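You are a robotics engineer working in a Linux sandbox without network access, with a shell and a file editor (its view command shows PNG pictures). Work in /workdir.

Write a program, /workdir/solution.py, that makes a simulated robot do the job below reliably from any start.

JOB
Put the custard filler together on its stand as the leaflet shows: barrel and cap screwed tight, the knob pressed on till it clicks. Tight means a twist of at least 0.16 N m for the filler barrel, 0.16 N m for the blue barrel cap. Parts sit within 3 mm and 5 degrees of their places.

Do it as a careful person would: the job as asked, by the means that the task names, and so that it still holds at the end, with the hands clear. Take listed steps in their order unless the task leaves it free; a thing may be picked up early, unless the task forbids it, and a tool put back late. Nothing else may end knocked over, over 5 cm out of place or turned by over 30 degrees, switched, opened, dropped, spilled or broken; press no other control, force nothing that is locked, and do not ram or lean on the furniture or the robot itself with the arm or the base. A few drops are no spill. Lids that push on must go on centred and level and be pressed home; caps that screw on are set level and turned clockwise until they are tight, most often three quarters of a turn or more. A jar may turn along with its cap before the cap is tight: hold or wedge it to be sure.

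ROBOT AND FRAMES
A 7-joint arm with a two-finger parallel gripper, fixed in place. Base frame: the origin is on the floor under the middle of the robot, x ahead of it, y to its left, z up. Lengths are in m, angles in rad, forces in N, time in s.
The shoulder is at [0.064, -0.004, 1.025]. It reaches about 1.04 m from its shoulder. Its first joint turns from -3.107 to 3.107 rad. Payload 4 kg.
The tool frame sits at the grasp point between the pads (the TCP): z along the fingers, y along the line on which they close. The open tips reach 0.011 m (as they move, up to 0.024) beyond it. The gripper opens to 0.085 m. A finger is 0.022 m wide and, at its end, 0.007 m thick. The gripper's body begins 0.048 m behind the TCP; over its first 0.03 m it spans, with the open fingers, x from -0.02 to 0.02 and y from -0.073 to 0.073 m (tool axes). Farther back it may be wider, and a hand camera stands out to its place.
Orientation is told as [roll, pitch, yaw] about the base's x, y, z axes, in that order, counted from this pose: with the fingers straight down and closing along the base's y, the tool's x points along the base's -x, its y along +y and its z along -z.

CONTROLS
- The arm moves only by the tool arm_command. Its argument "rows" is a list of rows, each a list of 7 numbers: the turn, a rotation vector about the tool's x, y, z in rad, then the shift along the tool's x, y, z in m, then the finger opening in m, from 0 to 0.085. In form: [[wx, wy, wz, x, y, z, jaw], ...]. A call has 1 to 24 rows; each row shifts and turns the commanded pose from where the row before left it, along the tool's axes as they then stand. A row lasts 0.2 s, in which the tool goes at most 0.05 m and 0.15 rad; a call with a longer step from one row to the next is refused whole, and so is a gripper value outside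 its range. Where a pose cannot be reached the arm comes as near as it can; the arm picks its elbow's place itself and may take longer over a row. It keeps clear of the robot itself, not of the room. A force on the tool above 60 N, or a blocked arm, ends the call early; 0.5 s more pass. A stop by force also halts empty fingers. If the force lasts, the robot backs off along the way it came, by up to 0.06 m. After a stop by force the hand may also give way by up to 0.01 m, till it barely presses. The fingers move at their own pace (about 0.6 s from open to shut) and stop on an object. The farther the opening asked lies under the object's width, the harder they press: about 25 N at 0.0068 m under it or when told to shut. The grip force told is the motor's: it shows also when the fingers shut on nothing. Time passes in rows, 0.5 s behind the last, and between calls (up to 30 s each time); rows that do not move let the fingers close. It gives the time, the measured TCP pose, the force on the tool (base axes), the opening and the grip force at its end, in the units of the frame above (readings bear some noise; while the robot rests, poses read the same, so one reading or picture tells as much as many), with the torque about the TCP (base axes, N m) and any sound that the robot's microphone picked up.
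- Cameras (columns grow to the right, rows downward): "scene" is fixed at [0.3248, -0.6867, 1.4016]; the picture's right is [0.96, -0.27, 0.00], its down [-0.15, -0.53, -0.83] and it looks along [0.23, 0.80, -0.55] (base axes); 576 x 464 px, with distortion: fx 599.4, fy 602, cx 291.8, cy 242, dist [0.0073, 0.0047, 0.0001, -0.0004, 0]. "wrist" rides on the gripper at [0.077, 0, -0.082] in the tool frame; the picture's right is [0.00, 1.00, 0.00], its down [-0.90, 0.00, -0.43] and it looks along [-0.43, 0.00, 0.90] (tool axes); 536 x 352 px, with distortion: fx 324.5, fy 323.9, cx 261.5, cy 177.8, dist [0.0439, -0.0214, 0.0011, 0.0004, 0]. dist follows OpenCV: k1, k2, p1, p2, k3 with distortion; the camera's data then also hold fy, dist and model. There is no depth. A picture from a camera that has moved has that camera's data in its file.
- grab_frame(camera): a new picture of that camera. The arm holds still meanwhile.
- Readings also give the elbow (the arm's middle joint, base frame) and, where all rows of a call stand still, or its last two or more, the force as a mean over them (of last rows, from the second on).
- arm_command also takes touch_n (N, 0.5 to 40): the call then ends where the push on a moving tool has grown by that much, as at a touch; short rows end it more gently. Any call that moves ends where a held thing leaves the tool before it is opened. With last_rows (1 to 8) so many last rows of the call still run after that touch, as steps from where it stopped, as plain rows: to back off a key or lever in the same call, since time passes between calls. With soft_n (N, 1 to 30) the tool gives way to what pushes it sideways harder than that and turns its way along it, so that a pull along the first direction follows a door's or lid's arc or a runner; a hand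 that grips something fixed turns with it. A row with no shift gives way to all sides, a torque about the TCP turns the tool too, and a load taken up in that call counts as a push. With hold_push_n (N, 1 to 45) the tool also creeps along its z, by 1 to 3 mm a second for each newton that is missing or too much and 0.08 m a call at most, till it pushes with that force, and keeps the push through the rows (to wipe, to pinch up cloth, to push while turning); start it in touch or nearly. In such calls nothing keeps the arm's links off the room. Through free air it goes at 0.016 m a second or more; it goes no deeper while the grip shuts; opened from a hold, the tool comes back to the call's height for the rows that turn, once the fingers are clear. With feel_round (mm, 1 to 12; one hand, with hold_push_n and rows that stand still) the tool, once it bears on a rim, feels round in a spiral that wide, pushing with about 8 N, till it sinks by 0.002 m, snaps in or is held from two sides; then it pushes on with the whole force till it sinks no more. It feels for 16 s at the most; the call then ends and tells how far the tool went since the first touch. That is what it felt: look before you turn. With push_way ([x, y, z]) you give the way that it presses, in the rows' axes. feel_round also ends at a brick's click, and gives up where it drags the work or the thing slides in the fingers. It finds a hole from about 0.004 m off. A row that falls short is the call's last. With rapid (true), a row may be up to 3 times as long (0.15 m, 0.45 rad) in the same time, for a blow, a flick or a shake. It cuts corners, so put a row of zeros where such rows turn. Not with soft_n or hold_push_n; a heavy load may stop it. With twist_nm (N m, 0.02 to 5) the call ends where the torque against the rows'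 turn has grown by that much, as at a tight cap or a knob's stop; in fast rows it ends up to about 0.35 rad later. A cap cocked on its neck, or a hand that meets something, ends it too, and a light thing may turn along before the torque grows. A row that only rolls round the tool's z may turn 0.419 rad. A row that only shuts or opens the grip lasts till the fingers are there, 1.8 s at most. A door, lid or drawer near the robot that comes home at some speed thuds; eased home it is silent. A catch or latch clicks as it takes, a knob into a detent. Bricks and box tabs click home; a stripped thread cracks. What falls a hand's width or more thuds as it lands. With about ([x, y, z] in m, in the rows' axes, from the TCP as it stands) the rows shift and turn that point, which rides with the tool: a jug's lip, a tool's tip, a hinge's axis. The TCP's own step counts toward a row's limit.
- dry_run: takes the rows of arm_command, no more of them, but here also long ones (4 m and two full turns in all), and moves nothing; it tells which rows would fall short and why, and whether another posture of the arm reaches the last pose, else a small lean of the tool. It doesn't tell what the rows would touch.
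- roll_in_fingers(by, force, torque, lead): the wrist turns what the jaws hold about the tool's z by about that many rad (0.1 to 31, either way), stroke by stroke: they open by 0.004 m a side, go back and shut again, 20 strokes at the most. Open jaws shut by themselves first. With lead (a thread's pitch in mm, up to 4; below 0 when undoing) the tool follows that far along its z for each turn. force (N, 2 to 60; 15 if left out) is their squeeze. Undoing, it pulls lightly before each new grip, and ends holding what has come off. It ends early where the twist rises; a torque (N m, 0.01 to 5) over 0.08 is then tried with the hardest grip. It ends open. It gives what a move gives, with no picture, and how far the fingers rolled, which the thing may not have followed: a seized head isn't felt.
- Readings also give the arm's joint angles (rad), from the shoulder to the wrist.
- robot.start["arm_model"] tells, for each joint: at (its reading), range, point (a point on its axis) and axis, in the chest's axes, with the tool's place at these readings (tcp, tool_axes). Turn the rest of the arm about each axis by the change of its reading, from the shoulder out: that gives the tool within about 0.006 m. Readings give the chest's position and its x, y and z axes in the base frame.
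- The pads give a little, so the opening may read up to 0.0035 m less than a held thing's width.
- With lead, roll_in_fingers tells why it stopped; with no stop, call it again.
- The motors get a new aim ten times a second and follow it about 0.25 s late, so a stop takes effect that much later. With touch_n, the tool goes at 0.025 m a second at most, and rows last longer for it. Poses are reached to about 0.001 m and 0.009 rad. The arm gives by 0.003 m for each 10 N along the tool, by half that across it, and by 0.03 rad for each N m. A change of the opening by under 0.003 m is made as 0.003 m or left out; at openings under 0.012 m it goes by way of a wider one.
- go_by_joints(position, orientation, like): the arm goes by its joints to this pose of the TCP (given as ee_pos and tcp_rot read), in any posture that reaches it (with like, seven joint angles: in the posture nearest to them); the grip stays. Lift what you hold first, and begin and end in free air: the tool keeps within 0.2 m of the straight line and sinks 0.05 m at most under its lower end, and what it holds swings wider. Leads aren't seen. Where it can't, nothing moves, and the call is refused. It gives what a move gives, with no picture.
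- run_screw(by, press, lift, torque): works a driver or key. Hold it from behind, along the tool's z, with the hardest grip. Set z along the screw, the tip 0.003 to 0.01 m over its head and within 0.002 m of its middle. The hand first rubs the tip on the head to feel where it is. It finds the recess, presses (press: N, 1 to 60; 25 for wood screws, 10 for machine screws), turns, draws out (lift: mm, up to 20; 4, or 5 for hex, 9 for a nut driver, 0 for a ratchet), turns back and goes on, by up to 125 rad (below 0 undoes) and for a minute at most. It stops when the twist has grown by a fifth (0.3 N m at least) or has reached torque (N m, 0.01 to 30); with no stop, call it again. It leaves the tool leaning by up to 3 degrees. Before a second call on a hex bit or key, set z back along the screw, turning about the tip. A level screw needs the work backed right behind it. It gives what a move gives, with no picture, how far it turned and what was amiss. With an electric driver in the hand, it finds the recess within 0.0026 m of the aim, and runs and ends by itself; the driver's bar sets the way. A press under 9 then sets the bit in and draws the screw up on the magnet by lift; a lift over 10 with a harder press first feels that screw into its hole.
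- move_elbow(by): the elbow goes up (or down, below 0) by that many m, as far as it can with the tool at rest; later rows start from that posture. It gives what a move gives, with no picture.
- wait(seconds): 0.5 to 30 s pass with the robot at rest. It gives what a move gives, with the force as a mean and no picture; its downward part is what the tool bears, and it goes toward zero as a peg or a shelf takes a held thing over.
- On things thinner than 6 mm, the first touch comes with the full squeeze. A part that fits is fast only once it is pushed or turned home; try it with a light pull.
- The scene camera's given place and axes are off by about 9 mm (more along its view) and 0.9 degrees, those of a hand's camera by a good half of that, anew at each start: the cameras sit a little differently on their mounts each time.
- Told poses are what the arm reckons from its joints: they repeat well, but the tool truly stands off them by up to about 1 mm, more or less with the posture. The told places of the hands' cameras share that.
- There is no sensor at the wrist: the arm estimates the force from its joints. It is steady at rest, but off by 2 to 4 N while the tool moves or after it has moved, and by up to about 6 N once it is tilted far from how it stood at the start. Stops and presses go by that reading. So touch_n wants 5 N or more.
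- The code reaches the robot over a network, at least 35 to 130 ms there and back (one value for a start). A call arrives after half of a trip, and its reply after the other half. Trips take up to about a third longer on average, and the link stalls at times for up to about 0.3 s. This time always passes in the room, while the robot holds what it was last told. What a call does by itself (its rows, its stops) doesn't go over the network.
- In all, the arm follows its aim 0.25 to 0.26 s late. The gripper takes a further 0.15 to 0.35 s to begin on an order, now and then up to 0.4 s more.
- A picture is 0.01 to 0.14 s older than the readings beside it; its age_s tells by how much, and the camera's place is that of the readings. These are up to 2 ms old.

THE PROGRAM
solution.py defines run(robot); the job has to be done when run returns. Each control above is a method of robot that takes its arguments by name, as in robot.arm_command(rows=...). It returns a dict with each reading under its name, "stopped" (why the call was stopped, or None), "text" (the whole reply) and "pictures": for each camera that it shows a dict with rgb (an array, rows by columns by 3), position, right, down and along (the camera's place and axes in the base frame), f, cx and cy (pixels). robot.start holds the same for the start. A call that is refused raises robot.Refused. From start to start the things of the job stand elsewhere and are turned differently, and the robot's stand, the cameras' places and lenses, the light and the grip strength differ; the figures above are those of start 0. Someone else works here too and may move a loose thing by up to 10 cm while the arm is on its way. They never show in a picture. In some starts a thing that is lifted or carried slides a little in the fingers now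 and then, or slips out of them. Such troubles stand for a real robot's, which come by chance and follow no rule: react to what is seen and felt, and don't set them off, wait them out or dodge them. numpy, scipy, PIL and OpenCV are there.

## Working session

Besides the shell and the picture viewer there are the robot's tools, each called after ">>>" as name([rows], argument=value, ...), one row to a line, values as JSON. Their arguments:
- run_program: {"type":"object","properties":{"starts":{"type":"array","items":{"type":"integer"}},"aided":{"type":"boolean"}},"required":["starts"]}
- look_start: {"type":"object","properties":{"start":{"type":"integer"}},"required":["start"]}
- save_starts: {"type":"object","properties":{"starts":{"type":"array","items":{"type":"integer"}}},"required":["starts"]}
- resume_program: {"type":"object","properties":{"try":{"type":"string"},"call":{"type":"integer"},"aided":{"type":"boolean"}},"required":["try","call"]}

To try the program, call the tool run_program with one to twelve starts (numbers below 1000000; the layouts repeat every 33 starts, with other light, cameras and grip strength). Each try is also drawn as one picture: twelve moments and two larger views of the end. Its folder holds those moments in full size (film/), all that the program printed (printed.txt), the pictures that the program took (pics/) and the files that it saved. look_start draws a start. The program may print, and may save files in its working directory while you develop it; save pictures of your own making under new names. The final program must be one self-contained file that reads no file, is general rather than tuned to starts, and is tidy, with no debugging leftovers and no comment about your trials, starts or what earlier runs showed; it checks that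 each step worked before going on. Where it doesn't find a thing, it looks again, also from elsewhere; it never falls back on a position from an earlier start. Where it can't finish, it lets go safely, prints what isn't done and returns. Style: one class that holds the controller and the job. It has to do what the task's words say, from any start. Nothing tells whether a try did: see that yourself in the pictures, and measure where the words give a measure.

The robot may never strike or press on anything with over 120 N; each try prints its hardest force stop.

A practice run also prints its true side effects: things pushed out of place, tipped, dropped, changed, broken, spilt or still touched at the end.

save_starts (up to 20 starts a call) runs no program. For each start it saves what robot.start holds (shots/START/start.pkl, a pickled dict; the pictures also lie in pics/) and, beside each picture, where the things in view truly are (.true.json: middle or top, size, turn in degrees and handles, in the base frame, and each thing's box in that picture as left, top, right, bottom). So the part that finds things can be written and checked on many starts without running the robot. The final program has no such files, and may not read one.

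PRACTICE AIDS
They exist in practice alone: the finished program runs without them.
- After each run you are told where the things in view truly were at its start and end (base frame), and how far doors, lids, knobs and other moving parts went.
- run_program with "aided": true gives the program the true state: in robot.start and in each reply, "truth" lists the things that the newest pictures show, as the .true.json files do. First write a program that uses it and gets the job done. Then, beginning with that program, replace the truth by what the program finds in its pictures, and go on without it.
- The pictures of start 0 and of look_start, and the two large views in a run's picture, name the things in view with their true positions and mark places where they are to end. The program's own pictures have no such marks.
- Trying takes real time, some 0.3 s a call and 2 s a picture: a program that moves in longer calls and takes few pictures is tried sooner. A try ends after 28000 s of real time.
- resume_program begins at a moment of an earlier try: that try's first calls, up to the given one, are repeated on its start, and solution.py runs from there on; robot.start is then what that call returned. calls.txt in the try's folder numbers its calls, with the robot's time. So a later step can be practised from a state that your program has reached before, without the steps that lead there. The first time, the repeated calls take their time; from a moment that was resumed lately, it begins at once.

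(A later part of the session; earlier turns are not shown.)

```bash
cd /workdir; cat src/c_vision.py src/d_fit.py
```

```text
# ---------------------------------------------------------------- pictures

def project(view, points):
    """Pixels and depths of points of the base frame."""
    local = (points - view.position) @ view.axes
    depth = np.maximum(local[..., 2:], 1e-3)
    return local[..., :2] / depth * view.focal + view.centre, local[..., 2]


def sample(image, pixels):
    """The image, interpolated at a two-dimensional array of pixels."""
    return cv2.remap(image, pixels.astype(np.float32), None, cv2.INTER_LINEAR,
                     borderMode=cv2.BORDER_REPLICATE)


def on_picture(view, pixels, margin=4):
    size = np.array(view.rgb.shape[1::-1])
    return np.all((pixels > margin) & (pixels < size - 1 - margin), -1)


def find_edges(image, pixels, normals, reach):
    """Along each normal: the offset to the likeliest edge within reach, and its strength."""
    steps = np.arange(-reach - 1.5, reach + 1.75, 0.5)
    line = sample(image, pixels[:, None] + steps[:, None] * normals[:, None])
    slope = np.linalg.norm(line[:, 2:] - line[:, :-2], axis=-1)
    left, here, right = slope[:, :-2], slope[:, 1:-1], slope[:, 2:]
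    steps = steps[2:-2]
    merit = (here >= left) * (here > right) * here / (here + 12) * np.exp(-(steps / reach) ** 2)
    best = np.arange(len(pixels)), merit.argmax(1)
    bend = np.minimum(left[best] - 2 * here[best] + right[best], -1e-6)
    offset = steps[best[1]] + 0.25 * np.clip((left[best] - right[best]) / bend, -1, 1)
    return offset, here[best] * (merit[best] > 0)


def edge_equations(view, points, tangents, pivot, reach):
    """How a small shift and turn of the points about the pivot moves their picture across
    itself, how far it should move to meet the edges, and how clear these are (0 to 1)."""
    pixels, depth = project(view, points)
    along = unit(project(view, points + 1e-4 * tangents)[0] - pixels)
    normals = np.c_[-along[:, 1], along[:, 0]]
    offset, strength = find_edges(view.smooth, pixels, normals, reach)
    across = np.c_[normals * view.focal, -np.sum(normals * (pixels - view.centre), 1)]
    across = across / depth[:, None] @ view.axes.T
    return (np.c_[across, np.cross(points - pivot, across)], offset,
            strength ** 2 / (strength ** 2 + 5.0 ** 2))


def robust_step(matrix, offsets, weights, scale, stiffness):
    """Least squares that disregards outliers; the stiffness holds back what is poorly seen."""
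    step = np.zeros(matrix.shape[1])
    for widen in (3, 2, 1, 1, 1):
        trust = weights / (1 + ((offsets - matrix @ step) / (scale * widen)) ** 2) ** 2
        step = np.linalg.solve(matrix.T @ (matrix * trust[:, None]) + np.diag(stiffness),
                               matrix.T @ (offsets * trust))
    return step


def line_points(lines, spacing):
    """Points and tangents along straight lines, their ends left out."""
    points, tangents = [], []
    for a, b in np.array(lines, float):
        count = int(np.linalg.norm(b - a) / spacing) + 1
        points.append(a + (np.arange(count)[:, None] + 0.5) / count * (b - a))
        tangents.append(np.tile(unit(b - a), (count, 1)))
    return np.vstack(points), np.vstack(tangents)


def finger_mask(view):
    """True where the fingers hide the scene."""
    mask = np.zeros(view.rgb.shape[:2], np.uint8)
    for box in finger_boxes(view.opening):
        corners = np.array(list(itertools.product(*zip(*box))))
        pixels = project(view, view.hand[0] + corners @ view.hand[1].T)[0]
        cv2.fillConvexPoly(mask, cv2.convexHull(np.clip(pixels, -3000, 3000).astype(np.int32)), 1)
    return cv2.dilate(mask, np.ones((7, 7), np.uint8)) > 0


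def matched_rays(views):
    """Rays to the same feature in two pictures: both pictures' numbers, both rays."""
    features = []
    for view in views:
        grey = cv2.createCLAHE(2.0, (6, 4)).apply(cv2.cvtColor(view.rgb, cv2.COLOR_RGB2GRAY))
        mask = np.full(grey.shape, 255, np.uint8)
        mask[210:, :160] = mask[210:, 360:] = 0
        sift = cv2.SIFT_create(1500, contrastThreshold=0.015, enable_precise_upscale=True)
        keys, looks = sift.detectAndCompute(grey, mask)
        flat = (np.array([key.pt for key in keys]) - view.centre) / view.focal
        features.append((unit(np.c_[flat, np.ones(len(flat))]), looks))
    matches = np.array([
        (i, j, *features[i][0][best.queryIdx], *features[j][0][best.trainIdx])
        for i, j in itertools.combinations(range(len(views)), 2)
        for best, second in cv2.BFMatcher().knnMatch(features[i][1], features[j][1], k=2)
        if best.distance < 0.75 * second.distance])
    return matches[:, 0].astype(int), matches[:, 1].astype(int), matches[:, 2:5], matches[:, 5:]


def calibrate(views):
    """How the camera truly sits on its mount: a turn and a shift in its own axes.

    Rays to features seen from several poses have to meet, and the open fingers, which stand
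    out in the mean of the pictures, have to show where they are.
    """
    first, second, rays_a, rays_b = matched_rays(views)
    axes = np.array([view.told_axes for view in views])
    places = np.array([view.told_position for view in views])

    def ray_misses(mount):
        turned, shifted = axes @ turn(mount[:3]), places + axes @ mount[3:]
        a = np.einsum("nij,nj->ni", turned[first], rays_a)
        b = np.einsum("nij,nj->ni", turned[second], rays_b)
        base = shifted[second] - shifted[first]
        plane_a, plane_b, square = np.cross(base, a), np.cross(base, b), np.cross(a, b)
        miss = np.sum(plane_a * b, 1) / np.sqrt(np.sum(plane_a ** 2 + plane_b ** 2, 1))
        return miss * views[0].focal[0], np.sum(plane_b * square, 1) / np.sum(square ** 2, 1)

    mount = np.zeros(6)
    miss, distance = ray_misses(mount)
    near = (np.abs(miss) < 25) & (distance > 0.1) & (distance < 0.75)
    for scale in (4, 1, 0.4):
        mount = least_squares(lambda m: ray_misses(m)[0][near], mount, loss="cauchy",
                              f_scale=scale, x_scale=0.01).x
    if np.sum(np.abs(ray_misses(mount)[0][near]) < 1) < 80:
        return None

    seat_axes = Rotation.from_matrix([v.hand[1].T @ v.told_axes for v in views]).mean().as_matrix()
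    seat = np.mean([v.hand[1].T @ (v.told_position - v.hand[0]) for v in views], 0)
    mean = np.mean([view.smooth for view in views], 0)
    half = np.mean([view.opening for view in views]) / 2
    points, tangents = line_points(
        [np.array(line) * [1, side, 1] for side in (-1, 1) for line in (
            [(-0.0106, half, 0.005), (-0.0106, half, -0.02)],
            [(-0.007, half, 0.011), (0.007, half, 0.011)],
            [(0.011, half + 0.0012, 0.0097), (0.011, half + 0.0032, 0.0097)])], 0.0005)

    def camera(m):
        return SimpleNamespace(position=seat + seat_axes @ m[3:], axes=seat_axes @ turn(m[:3]),
                               focal=views[0].focal, centre=views[0].centre)

    for reach in (10, 4, 2):
        pixels = project(camera(mount), points)[0]
        along = unit(project(camera(mount), points + 1e-4 * tangents)[0] - pixels)
        normals = np.c_[-along[:, 1], along[:, 0]]
        offset, strength = find_edges(mean, pixels, normals, reach)
        seen = on_picture(views[0], pixels) & (strength > 8)

        def misses(m):
            moved = np.sum((project(camera(m), points)[0] - pixels) * normals, 1)
            return np.r_[0.3 * ray_misses(m)[0][near], (moved - offset)[seen] * 2 / reach]

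        mount = least_squares(misses, mount, loss="cauchy", f_scale=0.3, x_scale=0.01).x
    return mount


# ---------------------------------------------------------------- finding parts

def outline(name, pose, eye, spacing):
    """Points and tangents of the part's edges and limbs that the part itself leaves in sight."""
    corners, (foot, axis) = shape(name).corners, pose
    eye_height = (eye - foot) @ axis
    outward = eye - foot - eye_height * axis
    eye_radius = np.linalg.norm(outward)
    x = outward / eye_radius if eye_radius > 1e-6 else square_to(axis)
    y = np.cross(axis, x)
    points, tangents, limbs = [], [], []
    for (r0, z0), (r1, z1) in zip(corners, np.roll(corners, -1, 0)):
        if r0 > 0:
            angles = np.linspace(0, 2 * np.pi, 2 * int(np.pi * r0 / spacing + 2), False)[:, None]
            points.append(foot + z0 * axis + r0 * (np.cos(angles) * x + np.sin(angles) * y))
            tangents.append(np.cos(angles) * y - np.sin(angles) * x)
        if z1 > z0:
            cosine = (r0 + (r1 - r0) / (z1 - z0) * (eye_height - z0)) / max(eye_radius, 1e-6)
            if abs(cosine) < 1:
                for side in (-1, 1):
                    spoke = cosine * x + side * np.sqrt(1 - cosine ** 2) * y
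                    limbs.append((foot + z0 * axis + r0 * spoke, foot + z1 * axis + r1 * spoke))
    if limbs:
        limb_points, limb_tangents = line_points(limbs, spacing)
        points.append(limb_points)
        tangents.append(limb_tangents)
    points, tangents = np.vstack(points), np.vstack(tangents)
    rays = rays_toward(eye, points, 0.001, 0.07)
    visible = part_distance(rays, name, pose).min(1) > -0.25 * MM
    return points[visible], tangents[visible]


def rays_toward(eye, points, step, length):
    return points[:, None] + unit(eye - points)[:, None] * np.arange(step, length, step)[:, None]


def in_sight(view, points, others):
    """Which points are on the picture and hidden by neither the fingers nor the other parts."""
    seen = on_picture(view, project(view, points)[0])
    rays = rays_toward(view.position, points, 0.003, 0.13)
    for name, pose in others.items():
        near = np.linalg.norm(rays - middle(name, pose), axis=-1) < shape(name).height / 2 + 0.03
        hit = np.zeros(near.shape, bool)
        hit[near] = part_distance(rays[near], name, pose) < 0.001
        seen &= ~hit.any(1)
    if np.linalg.norm(points.mean(0) - view.hand[0]) > 0.12:
        return seen & (sample(view.fingers, project(view, points[None])[0])[0] == 0)
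    rays = (rays - view.hand[0]) @ view.hand[1]
    rays[..., 1] = np.abs(rays[..., 1])
    for box in finger_boxes(view.opening)[:8]:
        seen &= box_distance(rays, box).min(1) > 0.0012
    return seen


def fit_part(name, pose, views, others, reaches=(4, 3, 2, 1.5), freedom=6):
    """Draws a pose onto the edges in the pictures; gives it with the share of edges that fit.

    A freedom of 2 lets the part shift level only, 3 any way, and 6 lets it tilt as well.
    """
    support = 0.0
    stiffness = np.where(np.arange(6) < freedom, np.repeat([0.002, 0.1], 3) ** -2, 1e14)
    for reach in reaches:
        pivot, blocks = middle(name, pose), []
        for view in views:
            spacing = max(0.0012, 3 * np.linalg.norm(pivot - view.position) / view.focal[0])
            points, tangents = outline(name, pose, view.position, spacing)
            seen = in_sight(view, points, others)
            if seen.sum() > 10:
                blocks.append(edge_equations(view, points[seen], tangents[seen], pivot, reach))
        if not blocks:
            return pose, 0.0
        matrix, offsets, weights = (np.concatenate(block) for block in zip(*blocks))
        step = robust_step(matrix, offsets, weights, 0.25 + 0.2 * reach, stiffness)
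        axis = unit(turn(step[3:]) @ pose[1])
        pose = pivot + step[:3] - axis * shape(name).height / 2, axis
        support = np.mean(weights * (np.abs(offsets - matrix @ step) < 0.8))
    return pose, float(support)


def ramp(value, zero, one):
    return np.clip((value - zero) / (one - zero), 0, 1)


def board_pixels(rgb):
    """Where the picture shows the yellow of the board."""
    red, green, blue = cv2.split(cv2.blur(rgb.astype(np.float32), (3, 3)) + 1)
    return (blue < 0.54 * green) & (red < 1.27 * green) & (red > 0.95 * green) & (green > 60)


def paint_maps(view, yellow):
    """For each paint, how well each pixel matches it. The board's yellow is the reference."""
    board = view.rgb[board_pixels(view.rgb)]
    exposure = np.median(board[:, 1]) / yellow[1] if len(board) > 8000 else 1.0
    colour = cv2.GaussianBlur(view.rgb.astype(np.float32), (0, 0), 0.8) + 2
    red, light, blue = cv2.split(np.log(colour / (yellow * exposure)).astype(np.float32))
    warm, cool = red - light, blue - light
    grey = ramp(cool, 0.35, 0.6) * ramp(warm, -0.32, -0.22) * ramp(warm, 0.12, 0.03)
    return np.stack([
        np.zeros_like(warm),
        ramp(warm - 0.3 * cool, 0.1, 0.27) * ramp(warm, 0.65, 0.5) * ramp(cool, 0.3, 0.1),
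        ramp(warm, -0.2, -0.5) * ramp(cool, 0.85, 0.65),
        ramp(warm, -0.2, -0.4) * ramp(cool, 0.8, 1.0),
        ramp(warm, 0.35, 0.75) * ramp(cool, 0.1, 0.35),
        grey * ramp(light, -0.35, -0.7) * (0.35 + 0.65 * ramp(-light - 3 * warm, 1.05, 1.45)),
        grey * ramp(light, -0.65, -0.3)], -1)


@lru_cache(maxsize=None)
def templates(name):
    """For each angle of view: outline points, a step across the outline, the paints both sides."""
    pose, found = (np.zeros(3), UP), []
    for polar in np.radians(np.arange(0, 181, 5)):
        eye = middle(name, pose) + 0.3 * np.array([np.sin(polar) + 1e-3, 0, np.cos(polar)])
        points, tangents = outline(name, pose, eye, 0.001)
        chosen = np.linspace(0, len(points) - 1, 72).astype(int)
        points, sight = points[chosen], unit(points[chosen] - eye)
        across = unit(np.cross(tangents[chosen], sight))
        paints = []
        for side in (1, -1):
            rays = ((points + side * 0.0012 * across)[:, None]
                    + sight[:, None] * np.arange(-0.12, 0.12, 0.0005)[:, None])
            distance, paint = section_lookup(name, np.hypot(rays[..., 0], rays[..., 1]), rays[..., 2])
            first = np.argmax(distance < 0, 1)
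            paints.append(paint[np.arange(72), first] * (distance.min(1) < 0))
        found.append((points, across, *paints))
    return [np.array(column) for column in zip(*found)]


def score_poses(name, feet, axes, views, width):
    """How well the outline of each pose, looked at this far to both sides, meets the pictures."""
    total, count = 0.0, 0.0
    for view in views:
        to_eye = unit(view.position - feet - axes * shape(name).height / 2)
        cosine = np.sum(to_eye * axes, 1)
        x = unit(to_eye - cosine[:, None] * axes)
        frames = np.stack([x, np.cross(axes, x), axes], 1)
        which = np.round(np.degrees(np.arccos(np.clip(cosine, -1, 1))) / 5).astype(int)
        points, across, paint_a, paint_b = (column[which] for column in templates(name))
        pixels = project(view, feet[:, None] + np.hstack(
            [points + width * across, points - width * across]) @ frames)[0]
        seen = on_picture(view, pixels, 1) & (sample(view.hidden, pixels) == 0)
        index = np.where(seen[..., None], pixels + 0.5, 0).astype(int) @ [1, view.rgb.shape[1]]
        (a, b), seen = np.hsplit(index, 2), np.logical_and(*np.hsplit(seen, 2))
        paints, colours = view.paints.reshape(-1, len(PAINTS)), view.smooth.reshape(-1, 3)
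        contrast = np.abs(colours[a] - colours[b]).sum(-1)
        contrast = contrast / (contrast + 25)
        own_a, own_b = paints[a, paint_a], paints[b, paint_b]
        border = own_a - paints[b, paint_a] + own_b - paints[a, paint_b]
        border = border / np.where(paint_a * paint_b > 0, 2, 1) * (0.6 + 0.4 * contrast)
        merit = np.where(paint_a == paint_b, (own_a + own_b) / 2 * (0.25 + contrast), border)
        total += np.sum((merit + 0.3 * contrast) * seen, 1)
        count += seen.sum(1)
    return total / (count + 20)


def lowest_height(name, feet, axes):
    radius, height = shape(name).corners.T
    level = np.hypot(axes[:, :1], axes[:, 1:2])
    return feet[:, 2] + np.min(axes[:, 2:] * height - level * radius, 1)


def evolve_poses(name, feet, axes, views, prior, rng):
    """Improves the best of many guesses by random trials; gives poses and scores, best first."""
    height = shape(name).height
    for width, keep, children, spread in (
            (0.004, 48, 12, 0.005), (0.004, 40, 14, 0.004), (0.003, 24, 20, 0.003),
            (0.002, 16, 24, 0.002), (0.002, 10, 32, 0.0015), (0.0013, 8, 32, 0.001),
            (0.0013, 8, 32, 0.0006)):
        scores = score_poses(name, feet, axes, views, width) + prior(feet, axes)
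        chosen, free = [], np.ones(len(feet), bool)
        while len(chosen) < keep and free.any():
            best = np.argmax(np.where(free, scores, -9))
            chosen.append(best)
            free &= (axes @ axes[best] < 0.96) | (np.linalg.norm(feet - feet[best], axis=1) > 0.008)
        count = len(chosen) * children
        size = spread * rng.uniform(0.2, 1.2, (count, 1)) * (np.arange(count) % children > 0)[:, None]
        pivot = rng.uniform(0, height, (count, 1))
        feet, axes = np.repeat(feet[chosen], children, 0), np.repeat(axes[chosen], children, 0)
        turned = unit(axes + size * rng.normal(size=(count, 3)) / max(0.5 * height, 0.02))
        feet, axes = feet + pivot * (axes - turned) + size * rng.normal(size=(count, 3)), turned
    scores = score_poses(name, feet, axes, views, 0.0013) + prior(feet, axes)
    order = np.argsort(-scores)
    return feet[order], axes[order], scores[order]


def guess_poses(name, place, floors, rng, count=1500):
    """Poses in which the part would stand, lean or lie around this place, on these heights."""
    polar = np.abs(np.choose(rng.choice(5, count, p=[0.1, 0.2, 0.35, 0.25, 0.1]), [
        np.zeros(count), rng.uniform(0.1, 0.55, count), rng.normal(PARTS[name].lying, 0.04, count),
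        rng.normal(1.57, 0.25, count), rng.normal(np.pi, 0.2, count)]))
    heading = rng.uniform(-np.pi, np.pi, count)
    axes = np.c_[np.sin(polar) * np.cos(heading), np.sin(polar) * np.sin(heading), np.cos(polar)]
    s = shape(name)
    bulk = np.max((s.distance < 0) * np.arange(s.distance.shape[1]), 1) ** 2
    heights = rng.choice(len(bulk), (count, 1), p=bulk / bulk.sum()) * s.cell - s.rim
    feet = place - axes * heights + rng.normal(0, 0.004, (count, 3))
    feet[:, 2] += rng.choice(floors, count) - lowest_height(name, feet, axes)
    return feet, axes


def paint_peaks(name, views, grid, allowed, heights, count):
    """The places of a level grid, 4 mm apart, where the pictures agree on the part's paint."""
    paint = np.bincount(shape(name).paints).argmax()
    best = np.full(grid.shape[:2], -1.0)
    for height in heights:
        total, seen = 0.0, 0.0
        for view in views:
            pixels = project(view, grid + UP * height)[0]
            sees = on_picture(view, pixels) & (sample(view.hidden, pixels) == 0)
            total += sees * sample(np.ascontiguousarray(view.paints[..., paint]), pixels)
            seen += sees
        vote = total / (seen + 0.3)
        best = np.maximum(best, cv2.GaussianBlur(vote, (0, 0), shape(name).radius / 0.01)
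                          - 0.8 * cv2.GaussianBlur(vote, (0, 0), 11))
    best[~allowed] = -1
    places = []
    while len(places) < count and best.max() > 0.06:
        places.append(grid.reshape(-1, 3)[best.argmax()])
        best[np.linalg.norm(grid - places[-1], axis=-1) < 0.035] = -1
    return places


def find_rectangle(views, around, reach, half, yellow):
    """The frame of a rectangle on the table that is yellow, or not, unlike what surrounds it,
    and how well it fits (up to 1)."""
    cell = 0.004
    ticks = np.arange(-reach, reach, cell)
    flat = np.stack(np.meshgrid(ticks, ticks, [BOARD_TOP]), -1)[:, :, 0]
    grid = around[0] + flat @ around[1].T
    votes, seen = 0.0, 0.0
    for view in views:
        pixels, depth = project(view, grid)
        sees = on_picture(view, pixels) & (depth > 0) & (sample(view.fingers, pixels) == 0)
        votes += sees * sample(board_pixels(view.rgb).astype(np.float32), pixels)
        seen += sees
    evidence = np.where(votes > 0.25 * seen, 1, -1) * (seen > 0) * (1 if yellow else -1)
    inner = 2 * np.round(np.array(half) / cell - 0.5).astype(int) + 1
    outer, best = inner + 10, (-np.inf,)
    for yaw in np.radians(np.arange(-90, 90, 1.0)):
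        warp = cv2.getRotationMatrix2D((reach / cell, reach / cell), np.degrees(yaw), 1)
        turned = cv2.warpAffine(evidence.astype(np.float32), warp, evidence.shape)
        inside, both = (cv2.boxFilter(turned, -1, tuple(size.tolist()), normalize=False,
                                      borderType=cv2.BORDER_CONSTANT) for size in (inner, outer))
        fit = (inside / inner.prod() - (both - inside) / (outer.prod() - inner.prod())) / 2
        if fit.max() > best[0]:
            rotation = around[1] @ turn(UP * yaw)
            origin = around[0] + rotation @ (flat.reshape(-1, 3)[fit.argmax()] * [1, 1, 0])
            best = fit.max(), (origin, rotation)
    return best[1], best[0]


# ---------------------------------------------------------------- grips

@lru_cache(maxsize=None)
def grips(name):
    """Ways to hold a part: its pose in the hand, the hand's lean on it, and a cost."""
    part, found = PARTS[name], []
    low, high = part.band
    tip = tip_reach(part.width)
    stations = np.linspace(low + 0.012, high - 0.012, 4) if high > 0.05 else [(low + high) / 2]
    leans = np.radians([8, 16, 24, 35, 45, 55, 65, 78, 90, 105, 120, 135])
    for lean, station, depth in itertools.product(
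            np.r_[0, leans, -leans], stations, np.array([0, 1.5, 3.5, 6, 9, 13, 18]) * MM):
        axis = np.array([np.sin(lean), 0, -np.cos(lean)])
        foot = np.array([0, 0, tip - depth]) - station * axis
        line = foot + np.arange(low, high, 0.0005)[:, None] * axis
        on_pad = np.min([0.011 - np.abs(line[:, 0]), tip - line[:, 2], line[:, 2] - tip + 0.03], 0)
        contact = np.sum(ramp(on_pad, 0, 0.003)) * 0.0005
        if contact > 0.003 and on_pad.max() > 0.004:
            cost = 0.007 / contact + 0.3 * (lean < 0) + 0.03 * abs(line[:, 2].min() - tip) / 0.03
            found.append(SimpleNamespace(pose=(foot, axis), lean=abs(lean), cost=cost))
    return found


def hands_on(grip, pose):
    """The poses of the hand, all round the part's axis, that hold it so: places and rotations."""
    axis = pose[1]
    level = unit(np.cross(UP, axis)) if abs(axis[2]) < 0.9995 else unit(np.cross(axis, [1, 0, 0]))
    angles = np.linspace(0, 2 * np.pi, 36, False)[:, None]
    sides = np.cos(angles) * level + np.sin(angles) * np.cross(axis, level)
    there = np.stack([np.tile(axis, (36, 1)), sides, np.cross(axis, sides)], -1)
    side = unit([0, 1, 0] - grip[1][1] * grip[1])
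    rotations = there @ np.array([grip[1], side, np.cross(grip[1], side)])
    return pose[0] - rotations @ grip[0], rotations


def awkwardness(positions, rotations):
    """A cost for each pose of the hand; infinite where it is surely out of the question."""
    tilt = np.arccos(np.clip(-rotations[:, 2, 2], -1, 1))
    wrists = positions - 0.311 * rotations[:, :, 2]
    stretch = np.linalg.norm(wrists - [0.064, 0, 1.025], axis=1)
    inward = -np.sum(unit(positions[:, :2]) * rotations[:, :2, 0], 1)
    cost = (1.2 * tilt ** 2 + 2 * rotations[:, 2, 1] ** 2 + 0.5 * ramp(inward, 0.3, 1)
            + 0.6 * ramp(stretch, 0.68, 0.73))
    return np.where((tilt < 1.25) & (stretch < 0.73), cost, np.inf)


def way_up(rotation):
    """The steepest direction in which open fingers slide off what is between them."""
    return unit(UP - rotation[2, 1] * rotation[:, 1])


def shifted(pose, shift):
    return pose[0] + shift, pose[1]


def from_frame(frame, points):
    return frame[0] + np.asarray(points) @ frame[1].T


def in_frame(frame, points):
    return (points - frame[0]) @ frame[1]
```

```bash
cd /workdir; cat src/e_ctl.py src/f_see.py
```

```text
class Filler:
    """The arm's controller and the job. A step that goes wrong raises RuntimeError."""

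    def __init__(self, robot):
        self.robot = robot
        self.reading = robot.start
        arm = robot.start["arm_model"]
        self.arm = SimpleNamespace(
            origin=np.array(robot.start["chest position"]), at=np.array(arm["at"]),
            points=np.array(arm["point"]), axes=unit(arm["axis"]), range=np.array(arm["range"]),
            tcp=np.array(arm["tcp"]), tool=np.array(arm["tool_axes"]).T)
        self.aim = self.hand        # the commanded pose
        self.jaw = OPEN             # the commanded opening
        self.mount = np.zeros(6)    # how the camera sits off its told place
        self.yellow = None          # the board's colour in this light
        self.board = None           # frames: origin on the floor, and rotation
        self.stand = None
        self.parts = {}             # poses of the parts that are not in the hand
        self.fitted = []            # the parts that are home
        self.held = None            # the part in the hand, and its pose there
        self.grip = None
        self.rng = np.random.default_rng(0)

    # ------------------------------------------------------------ moving

    @property
    def hand(self):
        """The measured pose of the hand."""
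        rotation = Rotation.from_euler("xyz", self.reading["tcp_rot"]).as_matrix()
        return np.array(self.reading["ee_pos"]), rotation @ np.diag([-1.0, 1.0, -1.0])

    def note(self, reading):
        """Takes in a reply, and notices when the held part is gone."""
        self.reading = reading
        if reading["stopped"]:
            self.aim = self.hand
        if self.held and not self.gripping(self.held):
            name, self.held = self.held, None
            self.parts[name] = to_base(self.hand, self.grip)
            raise RuntimeError(f"the {name} slipped out of the fingers")

    def gripping(self, name):
        return abs(self.reading["opening"] - PARTS[name].width + 0.0005) < 0.0045 and (
            self.reading["grip_force"] > 8)

    def move(self, goal, step=0.04, **guard):
        """Goes straight to the pose; tells whether it got there."""
        poses = poses_between(self.aim, goal, step, 0.13)
        for first in range(0, len(poses), 24):
            leg = poses[first:first + 24]
            rows = rows_through(self.aim, leg, self.jaw)
            self.aim = leg[-1]
            self.note(self.robot.arm_command(rows=rows, **guard))
            shift, twist = self.hand[0] - leg[-1][0], turn_of(self.hand[1] @ leg[-1][1].T)
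            if self.reading["stopped"] or np.linalg.norm(shift) > 0.006 or np.linalg.norm(twist) > 0.04:
                self.aim = self.hand
                return False
            if not guard:
                self.aim = self.aim[0] + 0.4 * shift, turn(0.4 * twist) @ self.aim[1]
        return True

    def feel_to(self, goal, step=0.004, force=8):
        """Goes to the pose unless something is in the way; tells how far it fell short."""
        for _ in range(4):
            before = self.hand[0]
            if self.move(goal, step, touch_n=force):
                break
            if np.linalg.norm(self.hand[0] - before) < 0.0015:
                break
        return np.linalg.norm(goal[0] - self.hand[0])

    def swing_to(self, goal):
        """Goes by the joints, into the elbow-up posture; tells whether it got there."""
        posture = arm_posture(self.arm, goal)
        if posture is None:
            return False
        angles = Rotation.from_matrix(goal[1] @ np.diag([-1.0, 1.0, -1.0])).as_euler("xyz")
        try:
            reading = self.robot.go_by_joints(position=goal[0].tolist(), like=posture.tolist(),
                                              orientation=angles.tolist())
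        except self.robot.Refused:
            return False
        self.aim = goal
        self.note(reading)
        arrived = not reading["stopped"] and np.linalg.norm(self.hand[0] - goal[0]) < 0.005
        self.aim = goal if arrived else self.hand
        return arrived

    def set_jaw(self, opening):
        self.jaw = float(np.clip(opening, 0, OPEN))
        self.note(self.robot.arm_command(rows=[[0.0] * 6 + [self.jaw]]))

    def rest(self, seconds=0.5):
        self.note(self.robot.wait(seconds=seconds))

    # ------------------------------------------------------------ keeping clear

    @property
    def neck(self):
        return self.stand[0] + UP * (NECK_TOP - shape("neck").height), UP

    def place_of(self, name, home=True):
        """A part's pose on the stand: where it is home, or where it first rests."""
        return self.stand[0] + UP * (NECK_TOP + (PARTS[name].home if home else PARTS[name].rests)), UP

    def solids(self, but=None):
        """The poses of all round things on the table."""
        poses = {"holder": (from_frame(self.board, HOLDER_PLACE), UP), "neck": self.neck, **self.parts}
        return {name: pose for name, pose in poses.items() if name != but}

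    def floor_gap(self, points):
        """How high the lowest of the points is over the table and the board."""
        points = points[points[:, 2] < points[:, 2].min() + 0.01]
        return min(points[:, 2].min() - TABLE_TOP,
                   box_distance(in_frame(self.board, points), BOARD_BOX).min())

    def thing_gaps(self, points, but=None):
        """How far each point is from what stands on the table, up to 0.05 m."""
        x, y, z = in_frame(self.board, points).T
        face = (LEAFLET_FOOT - x) * np.cos(LEAFLET_LEAN) + (z - TABLE_TOP) * np.sin(LEAFLET_LEAN)
        gaps = np.minimum(np.max([face, np.abs(y) - LEAFLET_HALF_WIDTH, z - LEAFLET_TOP], 0),
                          np.maximum(BACK_CLUTTER[0][0] - x, z - BACK_CLUTTER[1][2]))
        gaps = np.minimum(gaps, 0.05)
        near = np.flatnonzero(np.sum((points - self.stand[0] - 0.82 * UP) ** 2, 1) < 0.15 ** 2)
        for box in STAND_BOXES:
            gaps[near] = np.minimum(gaps[near], box_distance(in_frame(self.stand, points[near]), box))
        for name, pose in self.solids(but).items():
            reach = np.hypot(shape(name).radius, shape(name).height / 2) + 0.05
            near = np.flatnonzero(np.sum((points - middle(name, pose)) ** 2, 1) < reach ** 2)
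            gaps[near] = np.minimum(gaps[near], part_distance(points[near], name, pose))
        return gaps

    def free_air(self, pose, opening=OPEN):
        """How far the hand, with what it holds, is from everything at this pose."""
        points = hand_points(round((PARTS[self.held].width if self.held else opening) / MM))
        if self.held:
            points = np.vstack([points, part_points(self.held, self.grip)])
        points = from_frame(pose, points)
        return min(self.floor_gap(points), self.thing_gaps(points).min())

    def reachable(self, pose):
        return arm_posture(self.arm, pose) is not None

    def routes(self, goal, opening, margin):
        """Ways to the pose, the lowest first: up, across, perhaps by way of nearer in, and down."""
        ends = []
        for pose in (self.aim, goal):
            lifted = [(lift, shifted(pose, UP * lift)) for lift in (0, 0.02, 0.05, 0.09, 0.14, 0.2, 0.27)]
            ends.append([(lift, end) for lift, end in lifted if self.free_air(end, opening) > margin
                         and (lift == 0 or self.reachable(end))])
        options = []
        for (up, first), (down, last) in itertools.product(*ends):
            options.append((up + down, [first, last]))
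            centre = (first[0] + last[0]) / 2
            for z in (max(first[0][2], last[0][2]), 1.12):
                inner = np.r_[unit(centre[:2]) * min(0.45, np.linalg.norm(centre[:2]) - 0.08), z]
                options.append((up + down + z - 0.7,
                                [first, (inner, hand_down(np.arctan2(inner[1], inner[0]))), last]))
        for _, corners in sorted(options, key=lambda option: option[0]):
            poses = [pose for a, b in zip(corners, corners[1:]) for pose in poses_between(a, b, 0.025, 0.15)]
            order = self.rng.permutation(len(poses))
            if (all(self.free_air(poses[k], opening) > margin for k in order)
                    and all(self.reachable(pose) for pose in poses[1:-1:3])):
                yield corners + [goal]

    def travel(self, goal, opening=OPEN):
        """Goes to the pose clear of everything; empty fingers take the opening on the way."""
        for margin in (0.022, 0.01):
            for corners in itertools.islice(self.routes(goal, opening, margin), 4):
                poses = [pose for a, b in zip([self.aim] + corners, corners)
                         for pose in poses_between(a, b, 0.15, 0.7)][:24]
                if "fall short" in self.robot.dry_run(rows=rows_through(self.aim, poses, self.jaw))["text"]:
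                    continue
                for last, corner in zip([self.aim] + corners, corners):
                    if not all(map(np.allclose, last, corner)) and not self.move(corner):
                        raise RuntimeError("the arm was held up on its way")
                    if not self.held and self.jaw != opening:
                        self.set_jaw(opening)
                return True
        return False

    def go_home(self):
        """Backs away from the work, and takes up the elbow-up posture."""
        self.move(shifted(self.aim, 0.05 * way_up(self.aim[1])), 0.02)
        if not self.travel(HOME):
            inward = -unit(self.aim[0] * [1, 1, 0])
            self.move(shifted(self.aim, 0.08 * inward + UP * max(0, 1.12 - self.aim[0][2])), 0.02)
        self.swing_to(HOME)

    # ------------------------------------------------------------ seeing

    def look(self):
        """An undistorted picture of the hand camera, taken at rest."""
        self.rest()
        picture = self.robot.grab_frame(camera="wrist")["pictures"]["wrist"]
        return self.make_view(picture, self.hand, self.reading["opening"])

    def make_view(self, picture, hand, opening):
        focal = np.array([picture["f"], picture.get("fy", picture["f"])])
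        centre = np.array([picture["cx"], picture["cy"]])
        matrix = np.vstack([np.c_[np.diag(focal), centre], [0, 0, 1]])
        maps = cv2.initUndistortRectifyMap(matrix, np.array(picture.get("dist", np.zeros(5))), None,
                                           matrix, picture["rgb"].shape[1::-1], cv2.CV_32FC1)
        rgb = cv2.remap(picture["rgb"], *maps, cv2.INTER_CUBIC, borderMode=cv2.BORDER_REPLICATE)
        axes = turn(turn_of(np.c_[picture["right"], picture["down"], picture["along"]]))
        smooth = cv2.GaussianBlur(16 * np.sqrt(rgb.astype(np.float32)), (0, 0), 0.7)
        view = SimpleNamespace(rgb=rgb, smooth=smooth, focal=focal, centre=centre, hand=hand,
                               opening=opening, told_axes=axes,
                               told_position=np.array(picture["position"]))
        self.seat_camera(view)
        return view

    def seat_camera(self, view):
        view.axes = view.told_axes @ turn(self.mount[:3])
        view.position = view.told_position + view.told_axes @ self.mount[3:]
        view.fingers = finger_mask(view).astype(np.float32)

    def look_round(self, target, headings, distance, name=None):
        """Pictures of a place, with the camera about these angles round from its far side."""
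        outward = np.arctan2(target[1], target[0])
        if wrap(swing_and_heading(self.aim)[1] - outward) * headings[0] < 0:
            headings = headings[::-1]
        views = []
        for heading in headings:
            choices = itertools.product((0, 0.3, -0.3, 0.6, -0.6), (0, 0.2, 0.4, 0.6), (1, 1.2, 1.45))
            for aside, lean, farther in sorted(choices, key=lambda c: abs(c[0]) + c[1] + 2 * c[2]):
                rotation = (hand_down(outward, lean) @ hand_down(outward).T
                            @ hand_down(outward + heading + aside))
                pose = pose_to_see(target, distance * farther, rotation)
                ray = np.linspace(target, from_frame(pose, CAMERA_PLACE), 40)[5:]
                if (self.thing_gaps(ray, name).min() > 0.008 and self.free_air(pose) > 0.025
                        and self.reachable(pose) and self.travel(pose)):
                    views.append(self.look())
                    break
        if not views:
            raise RuntimeError("no place to look from")
        return views

    def search(self, name, views, near=None, radius=0.05):
        """Finds a part in any pose, anywhere or near a place; gives its pose and a score."""
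        for view in views:
            if not hasattr(view, "paints"):
                view.paints = paint_maps(view, self.yellow)
            view.hidden = view.fingers
        ticks = np.arange(-0.34, 0.165, 0.004), np.arange(-0.62, 0.58, 0.004), [0.0]
        local = np.stack(np.meshgrid(*ticks), -1)[:, :, 0]
        grid = from_frame(self.board, local)
        others = self.solids(name)
        allowed = (local[..., 0] < LEAFLET_FOOT - 0.008) | (np.abs(local[..., 1]) > 0.23)
        if near is not None:
            allowed &= np.linalg.norm((grid - near)[..., :2], axis=-1) < radius
        on_stand = box_distance(in_frame(self.stand, grid) + UP * BOARD_TOP, STAND_BOXES[0]) < 0
        for other, pose in others.items():
            if other != "holder":
                allowed &= on_stand | (part_distance(grid + UP * middle(other, pose)[2], other, pose) > 0)
        starts = [(place, (TABLE_TOP, BOARD_TOP)) for place in paint_peaks(
            name, views, grid, allowed & ~on_stand, (0.812, 0.825, 0.84, 0.855), 4 if near is None else 2)]

        def prior(feet, axes):
            low = lowest_height(name, feet, axes)
            centre = feet + axes * shape(name).height / 2
            merit = 0.02 * (axes[:, 2] > 0.8) - 4 * np.maximum(np.abs(low - 0.805) - 0.009, 0)
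            for other, pose in others.items():
                if other != "holder":
                    merit -= 0.3 * (np.linalg.norm(centre - middle(other, pose), axis=1) < 0.02)
            return merit

        best = None, 0.0
        for place, floors in starts:
            pixels = [project(view, place + UP * 0.825)[0] for view in views]
            useful = [view for view, pixel in zip(views, pixels) if on_picture(view, pixel, 12)
                      and not view.fingers[int(pixel[1]), int(pixel[0])]][:5]
            if useful:
                guesses = guess_poses(name, place, floors, self.rng)
                feet, axes, scores = evolve_poses(name, *guesses, useful, prior, self.rng)
                if scores[0] > best[1]:
                    best = fit_part(name, (feet[0], axes[0]), useful, others, (2, 1.5, 1.5))[0], scores[0]
        return best

    def levelled(self, name, pose, views):
        """The pose made exactly upright, where the part stands flat on the board or the table."""
        if pose[1][2] < np.cos(0.1):
            return pose
        upright = middle(name, pose) - UP * shape(name).height / 2, UP
        upright = fit_part(name, upright, views, self.solids(name), (2, 1.5), 3)[0]
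        floor = BOARD_TOP if self.floor_gap(upright[0][None] + UP * 0.004) < 0.008 else TABLE_TOP
        if abs(upright[0][2] - floor) > 0.0025:
            return pose
        return np.r_[upright[0][:2], floor], UP

    def survey(self, twist=0.0):
        """Pictures of the whole board and the table round it, from many sides."""
        views = []
        for aside, heading, lean in ((0, 2.4, 0.2), (0.22, 1.3, 0.35), (0.27, 0, 0.3), (0, 0, 0.55),
                                     (-0.3, 0, 0.3), (-0.25, -1.3, 0.35), (0, -2.4, 0.2)):
            target = from_frame(self.board, [-0.02, aside, 0.81])
            for nearer in (0, 0.04, 0.08, 0.12):
                pose = pose_to_see(target - nearer * unit(target * [1, 1, 0]), 0.38,
                                   hand_down(heading + twist, lean))
                if self.reachable(pose) and self.free_air(pose) > 0.025 and self.travel(pose):
                    views.append(self.look())
                    break
        return views

    def find_board(self):
        """Finds the board from high up, looking farther round while it is not seen well."""
        views = []
        for x, y in ((0.62, 0), (0.58, 0.25), (0.58, -0.25), (0.45, 0), (0.4, 0.45), (0.4, -0.45)):
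            self.move(pose_to_see(np.array([x, y, 0.81]), 0.5, hand_down(np.arctan2(y, x), 0.44)))
            views.append(self.look())
            self.board, fit = find_rectangle(views, (np.array([0.6, 0, 0]), np.eye(3)), 0.6,
                                             BOARD_BOX[1][:2], True)
            if fit > 0.7:
                break
        if fit < 0.45:
            raise RuntimeError("the board is not to be seen")
        self.stand = self.board
        return views

    def find_stand(self, views):
        """Finds the stand by its foot plate, and then exactly by its neck."""
        self.stand, fit = find_rectangle(views, self.board, 0.24, STAND_BOXES[0][1][:2], False)
        self.settle_stand(views, (8, 6, 4, 3, 2))
        views = self.look_round(self.stand[0] + UP * self.stack_top, (2.1, 0.7, -0.7, -2.1), 0.18)
        if self.settle_stand(views, (5, 3, 2, 1.5), 1.0) < 0.3:
            raise RuntimeError("the stand is not to be seen")

    @property
    def stack_top(self):
        return max([NECK_TOP] + [self.place_of(name)[0][2] + shape(name).height for name in self.fitted])

    def settle_stand(self, views, reaches, trust=1.0):
        """Corrects the stand's place by the top of what is on it; tells how well that fits."""
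        name = self.fitted[-1] if self.fitted else "neck"
        expected = self.place_of(name) if self.fitted else self.neck
        others = {other: self.place_of(other) for other in self.fitted[:-1]}
        pose, support = fit_part(name, expected, views, others, reaches, 2)
        if support > 0.25:
            self.stand = shifted(self.stand, trust * (pose[0] - expected[0]) * [1, 1, 0])
        self.parts.update({other: self.place_of(other) for other in self.fitted})
        return support

    def find_all(self):
        """Calibrates the camera, and finds the board, the stand and the parts."""
        if not self.swing_to(HOME):
            self.move(HOME)
        views = self.find_board()
        for twist in (0.0, 0.35, -0.35):
            views += self.survey(twist)
            mount = calibrate(views)
            if mount is not None:
                break
        else:
            raise RuntimeError("the camera could not be calibrated")
        self.mount = mount
        for view in views:
            self.seat_camera(view)
        self.yellow = np.median(np.vstack([view.rgb[board_pixels(view.rgb)] for view in views]), 0)
        self.stand = self.board = find_rectangle(views, self.board, 0.4, BOARD_BOX[1][:2], True)[0]
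        for name in ("cap", "strainer", "collar", "barrel", "nozzle", "knob", "piston"):
            pose, score = self.search(name, views)
            if pose is not None:
                self.parts[name] = pose
        self.find_stand(views)

    def locate(self, name):
        """Finds a loose part exactly, from close by, and from elsewhere if it is not there."""
        for attempt in range(6):
            if name not in self.parts:
                pose, score = self.search(name, self.survey(0.3 * (-1) ** attempt))
                if pose is None:
                    continue
                self.parts[name] = pose
            place = middle(name, self.parts[name])
            views = self.look_round(place, (1.9, 0, -1.9), 0.17 + shape(name).height / 2, name)
            pose, score = self.search(name, views, place, 0.14)
            if score < FOUND:
                del self.parts[name]
                continue
            self.parts[name] = self.levelled(name, pose, views)
            if np.linalg.norm(middle(name, pose) - place) < 0.035:
                self.update_neighbours(name, views)
                return
        raise RuntimeError(f"the {name} is not to be found")

    def update_neighbours(self, name, views):
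        """Finds anew the loose parts that lie near this one."""
        for other, pose in list(self.parts.items()):
            place = middle(other, pose)
            if other != name and other not in self.fitted and (
                    np.linalg.norm(place - middle(name, self.parts[name])) < 0.09 + shape(other).height / 2):
                pose, score = self.search(other, views, place, 0.12)
                if score > FOUND:
                    self.parts[other] = pose

    def measure_grip(self, view):
        """Finds how the held part sits in the fingers; tells how far its foot has shifted."""
        name, expected = self.held, to_base(view.hand, self.grip)
        pose, support = fit_part(name, expected, [view], {}, (6, 4, 3, 2, 1.5))
        if angle_between(pose[1], expected[1]) < 0.05:
            pose = fit_part(name, (middle(name, pose) - expected[1] * shape(name).height / 2, expected[1]),
                            [view], {}, (2, 1.5), 3)[0]
        self.grip = to_hand(view.hand, pose)
        return np.linalg.norm(pose[0] - expected[0])
```

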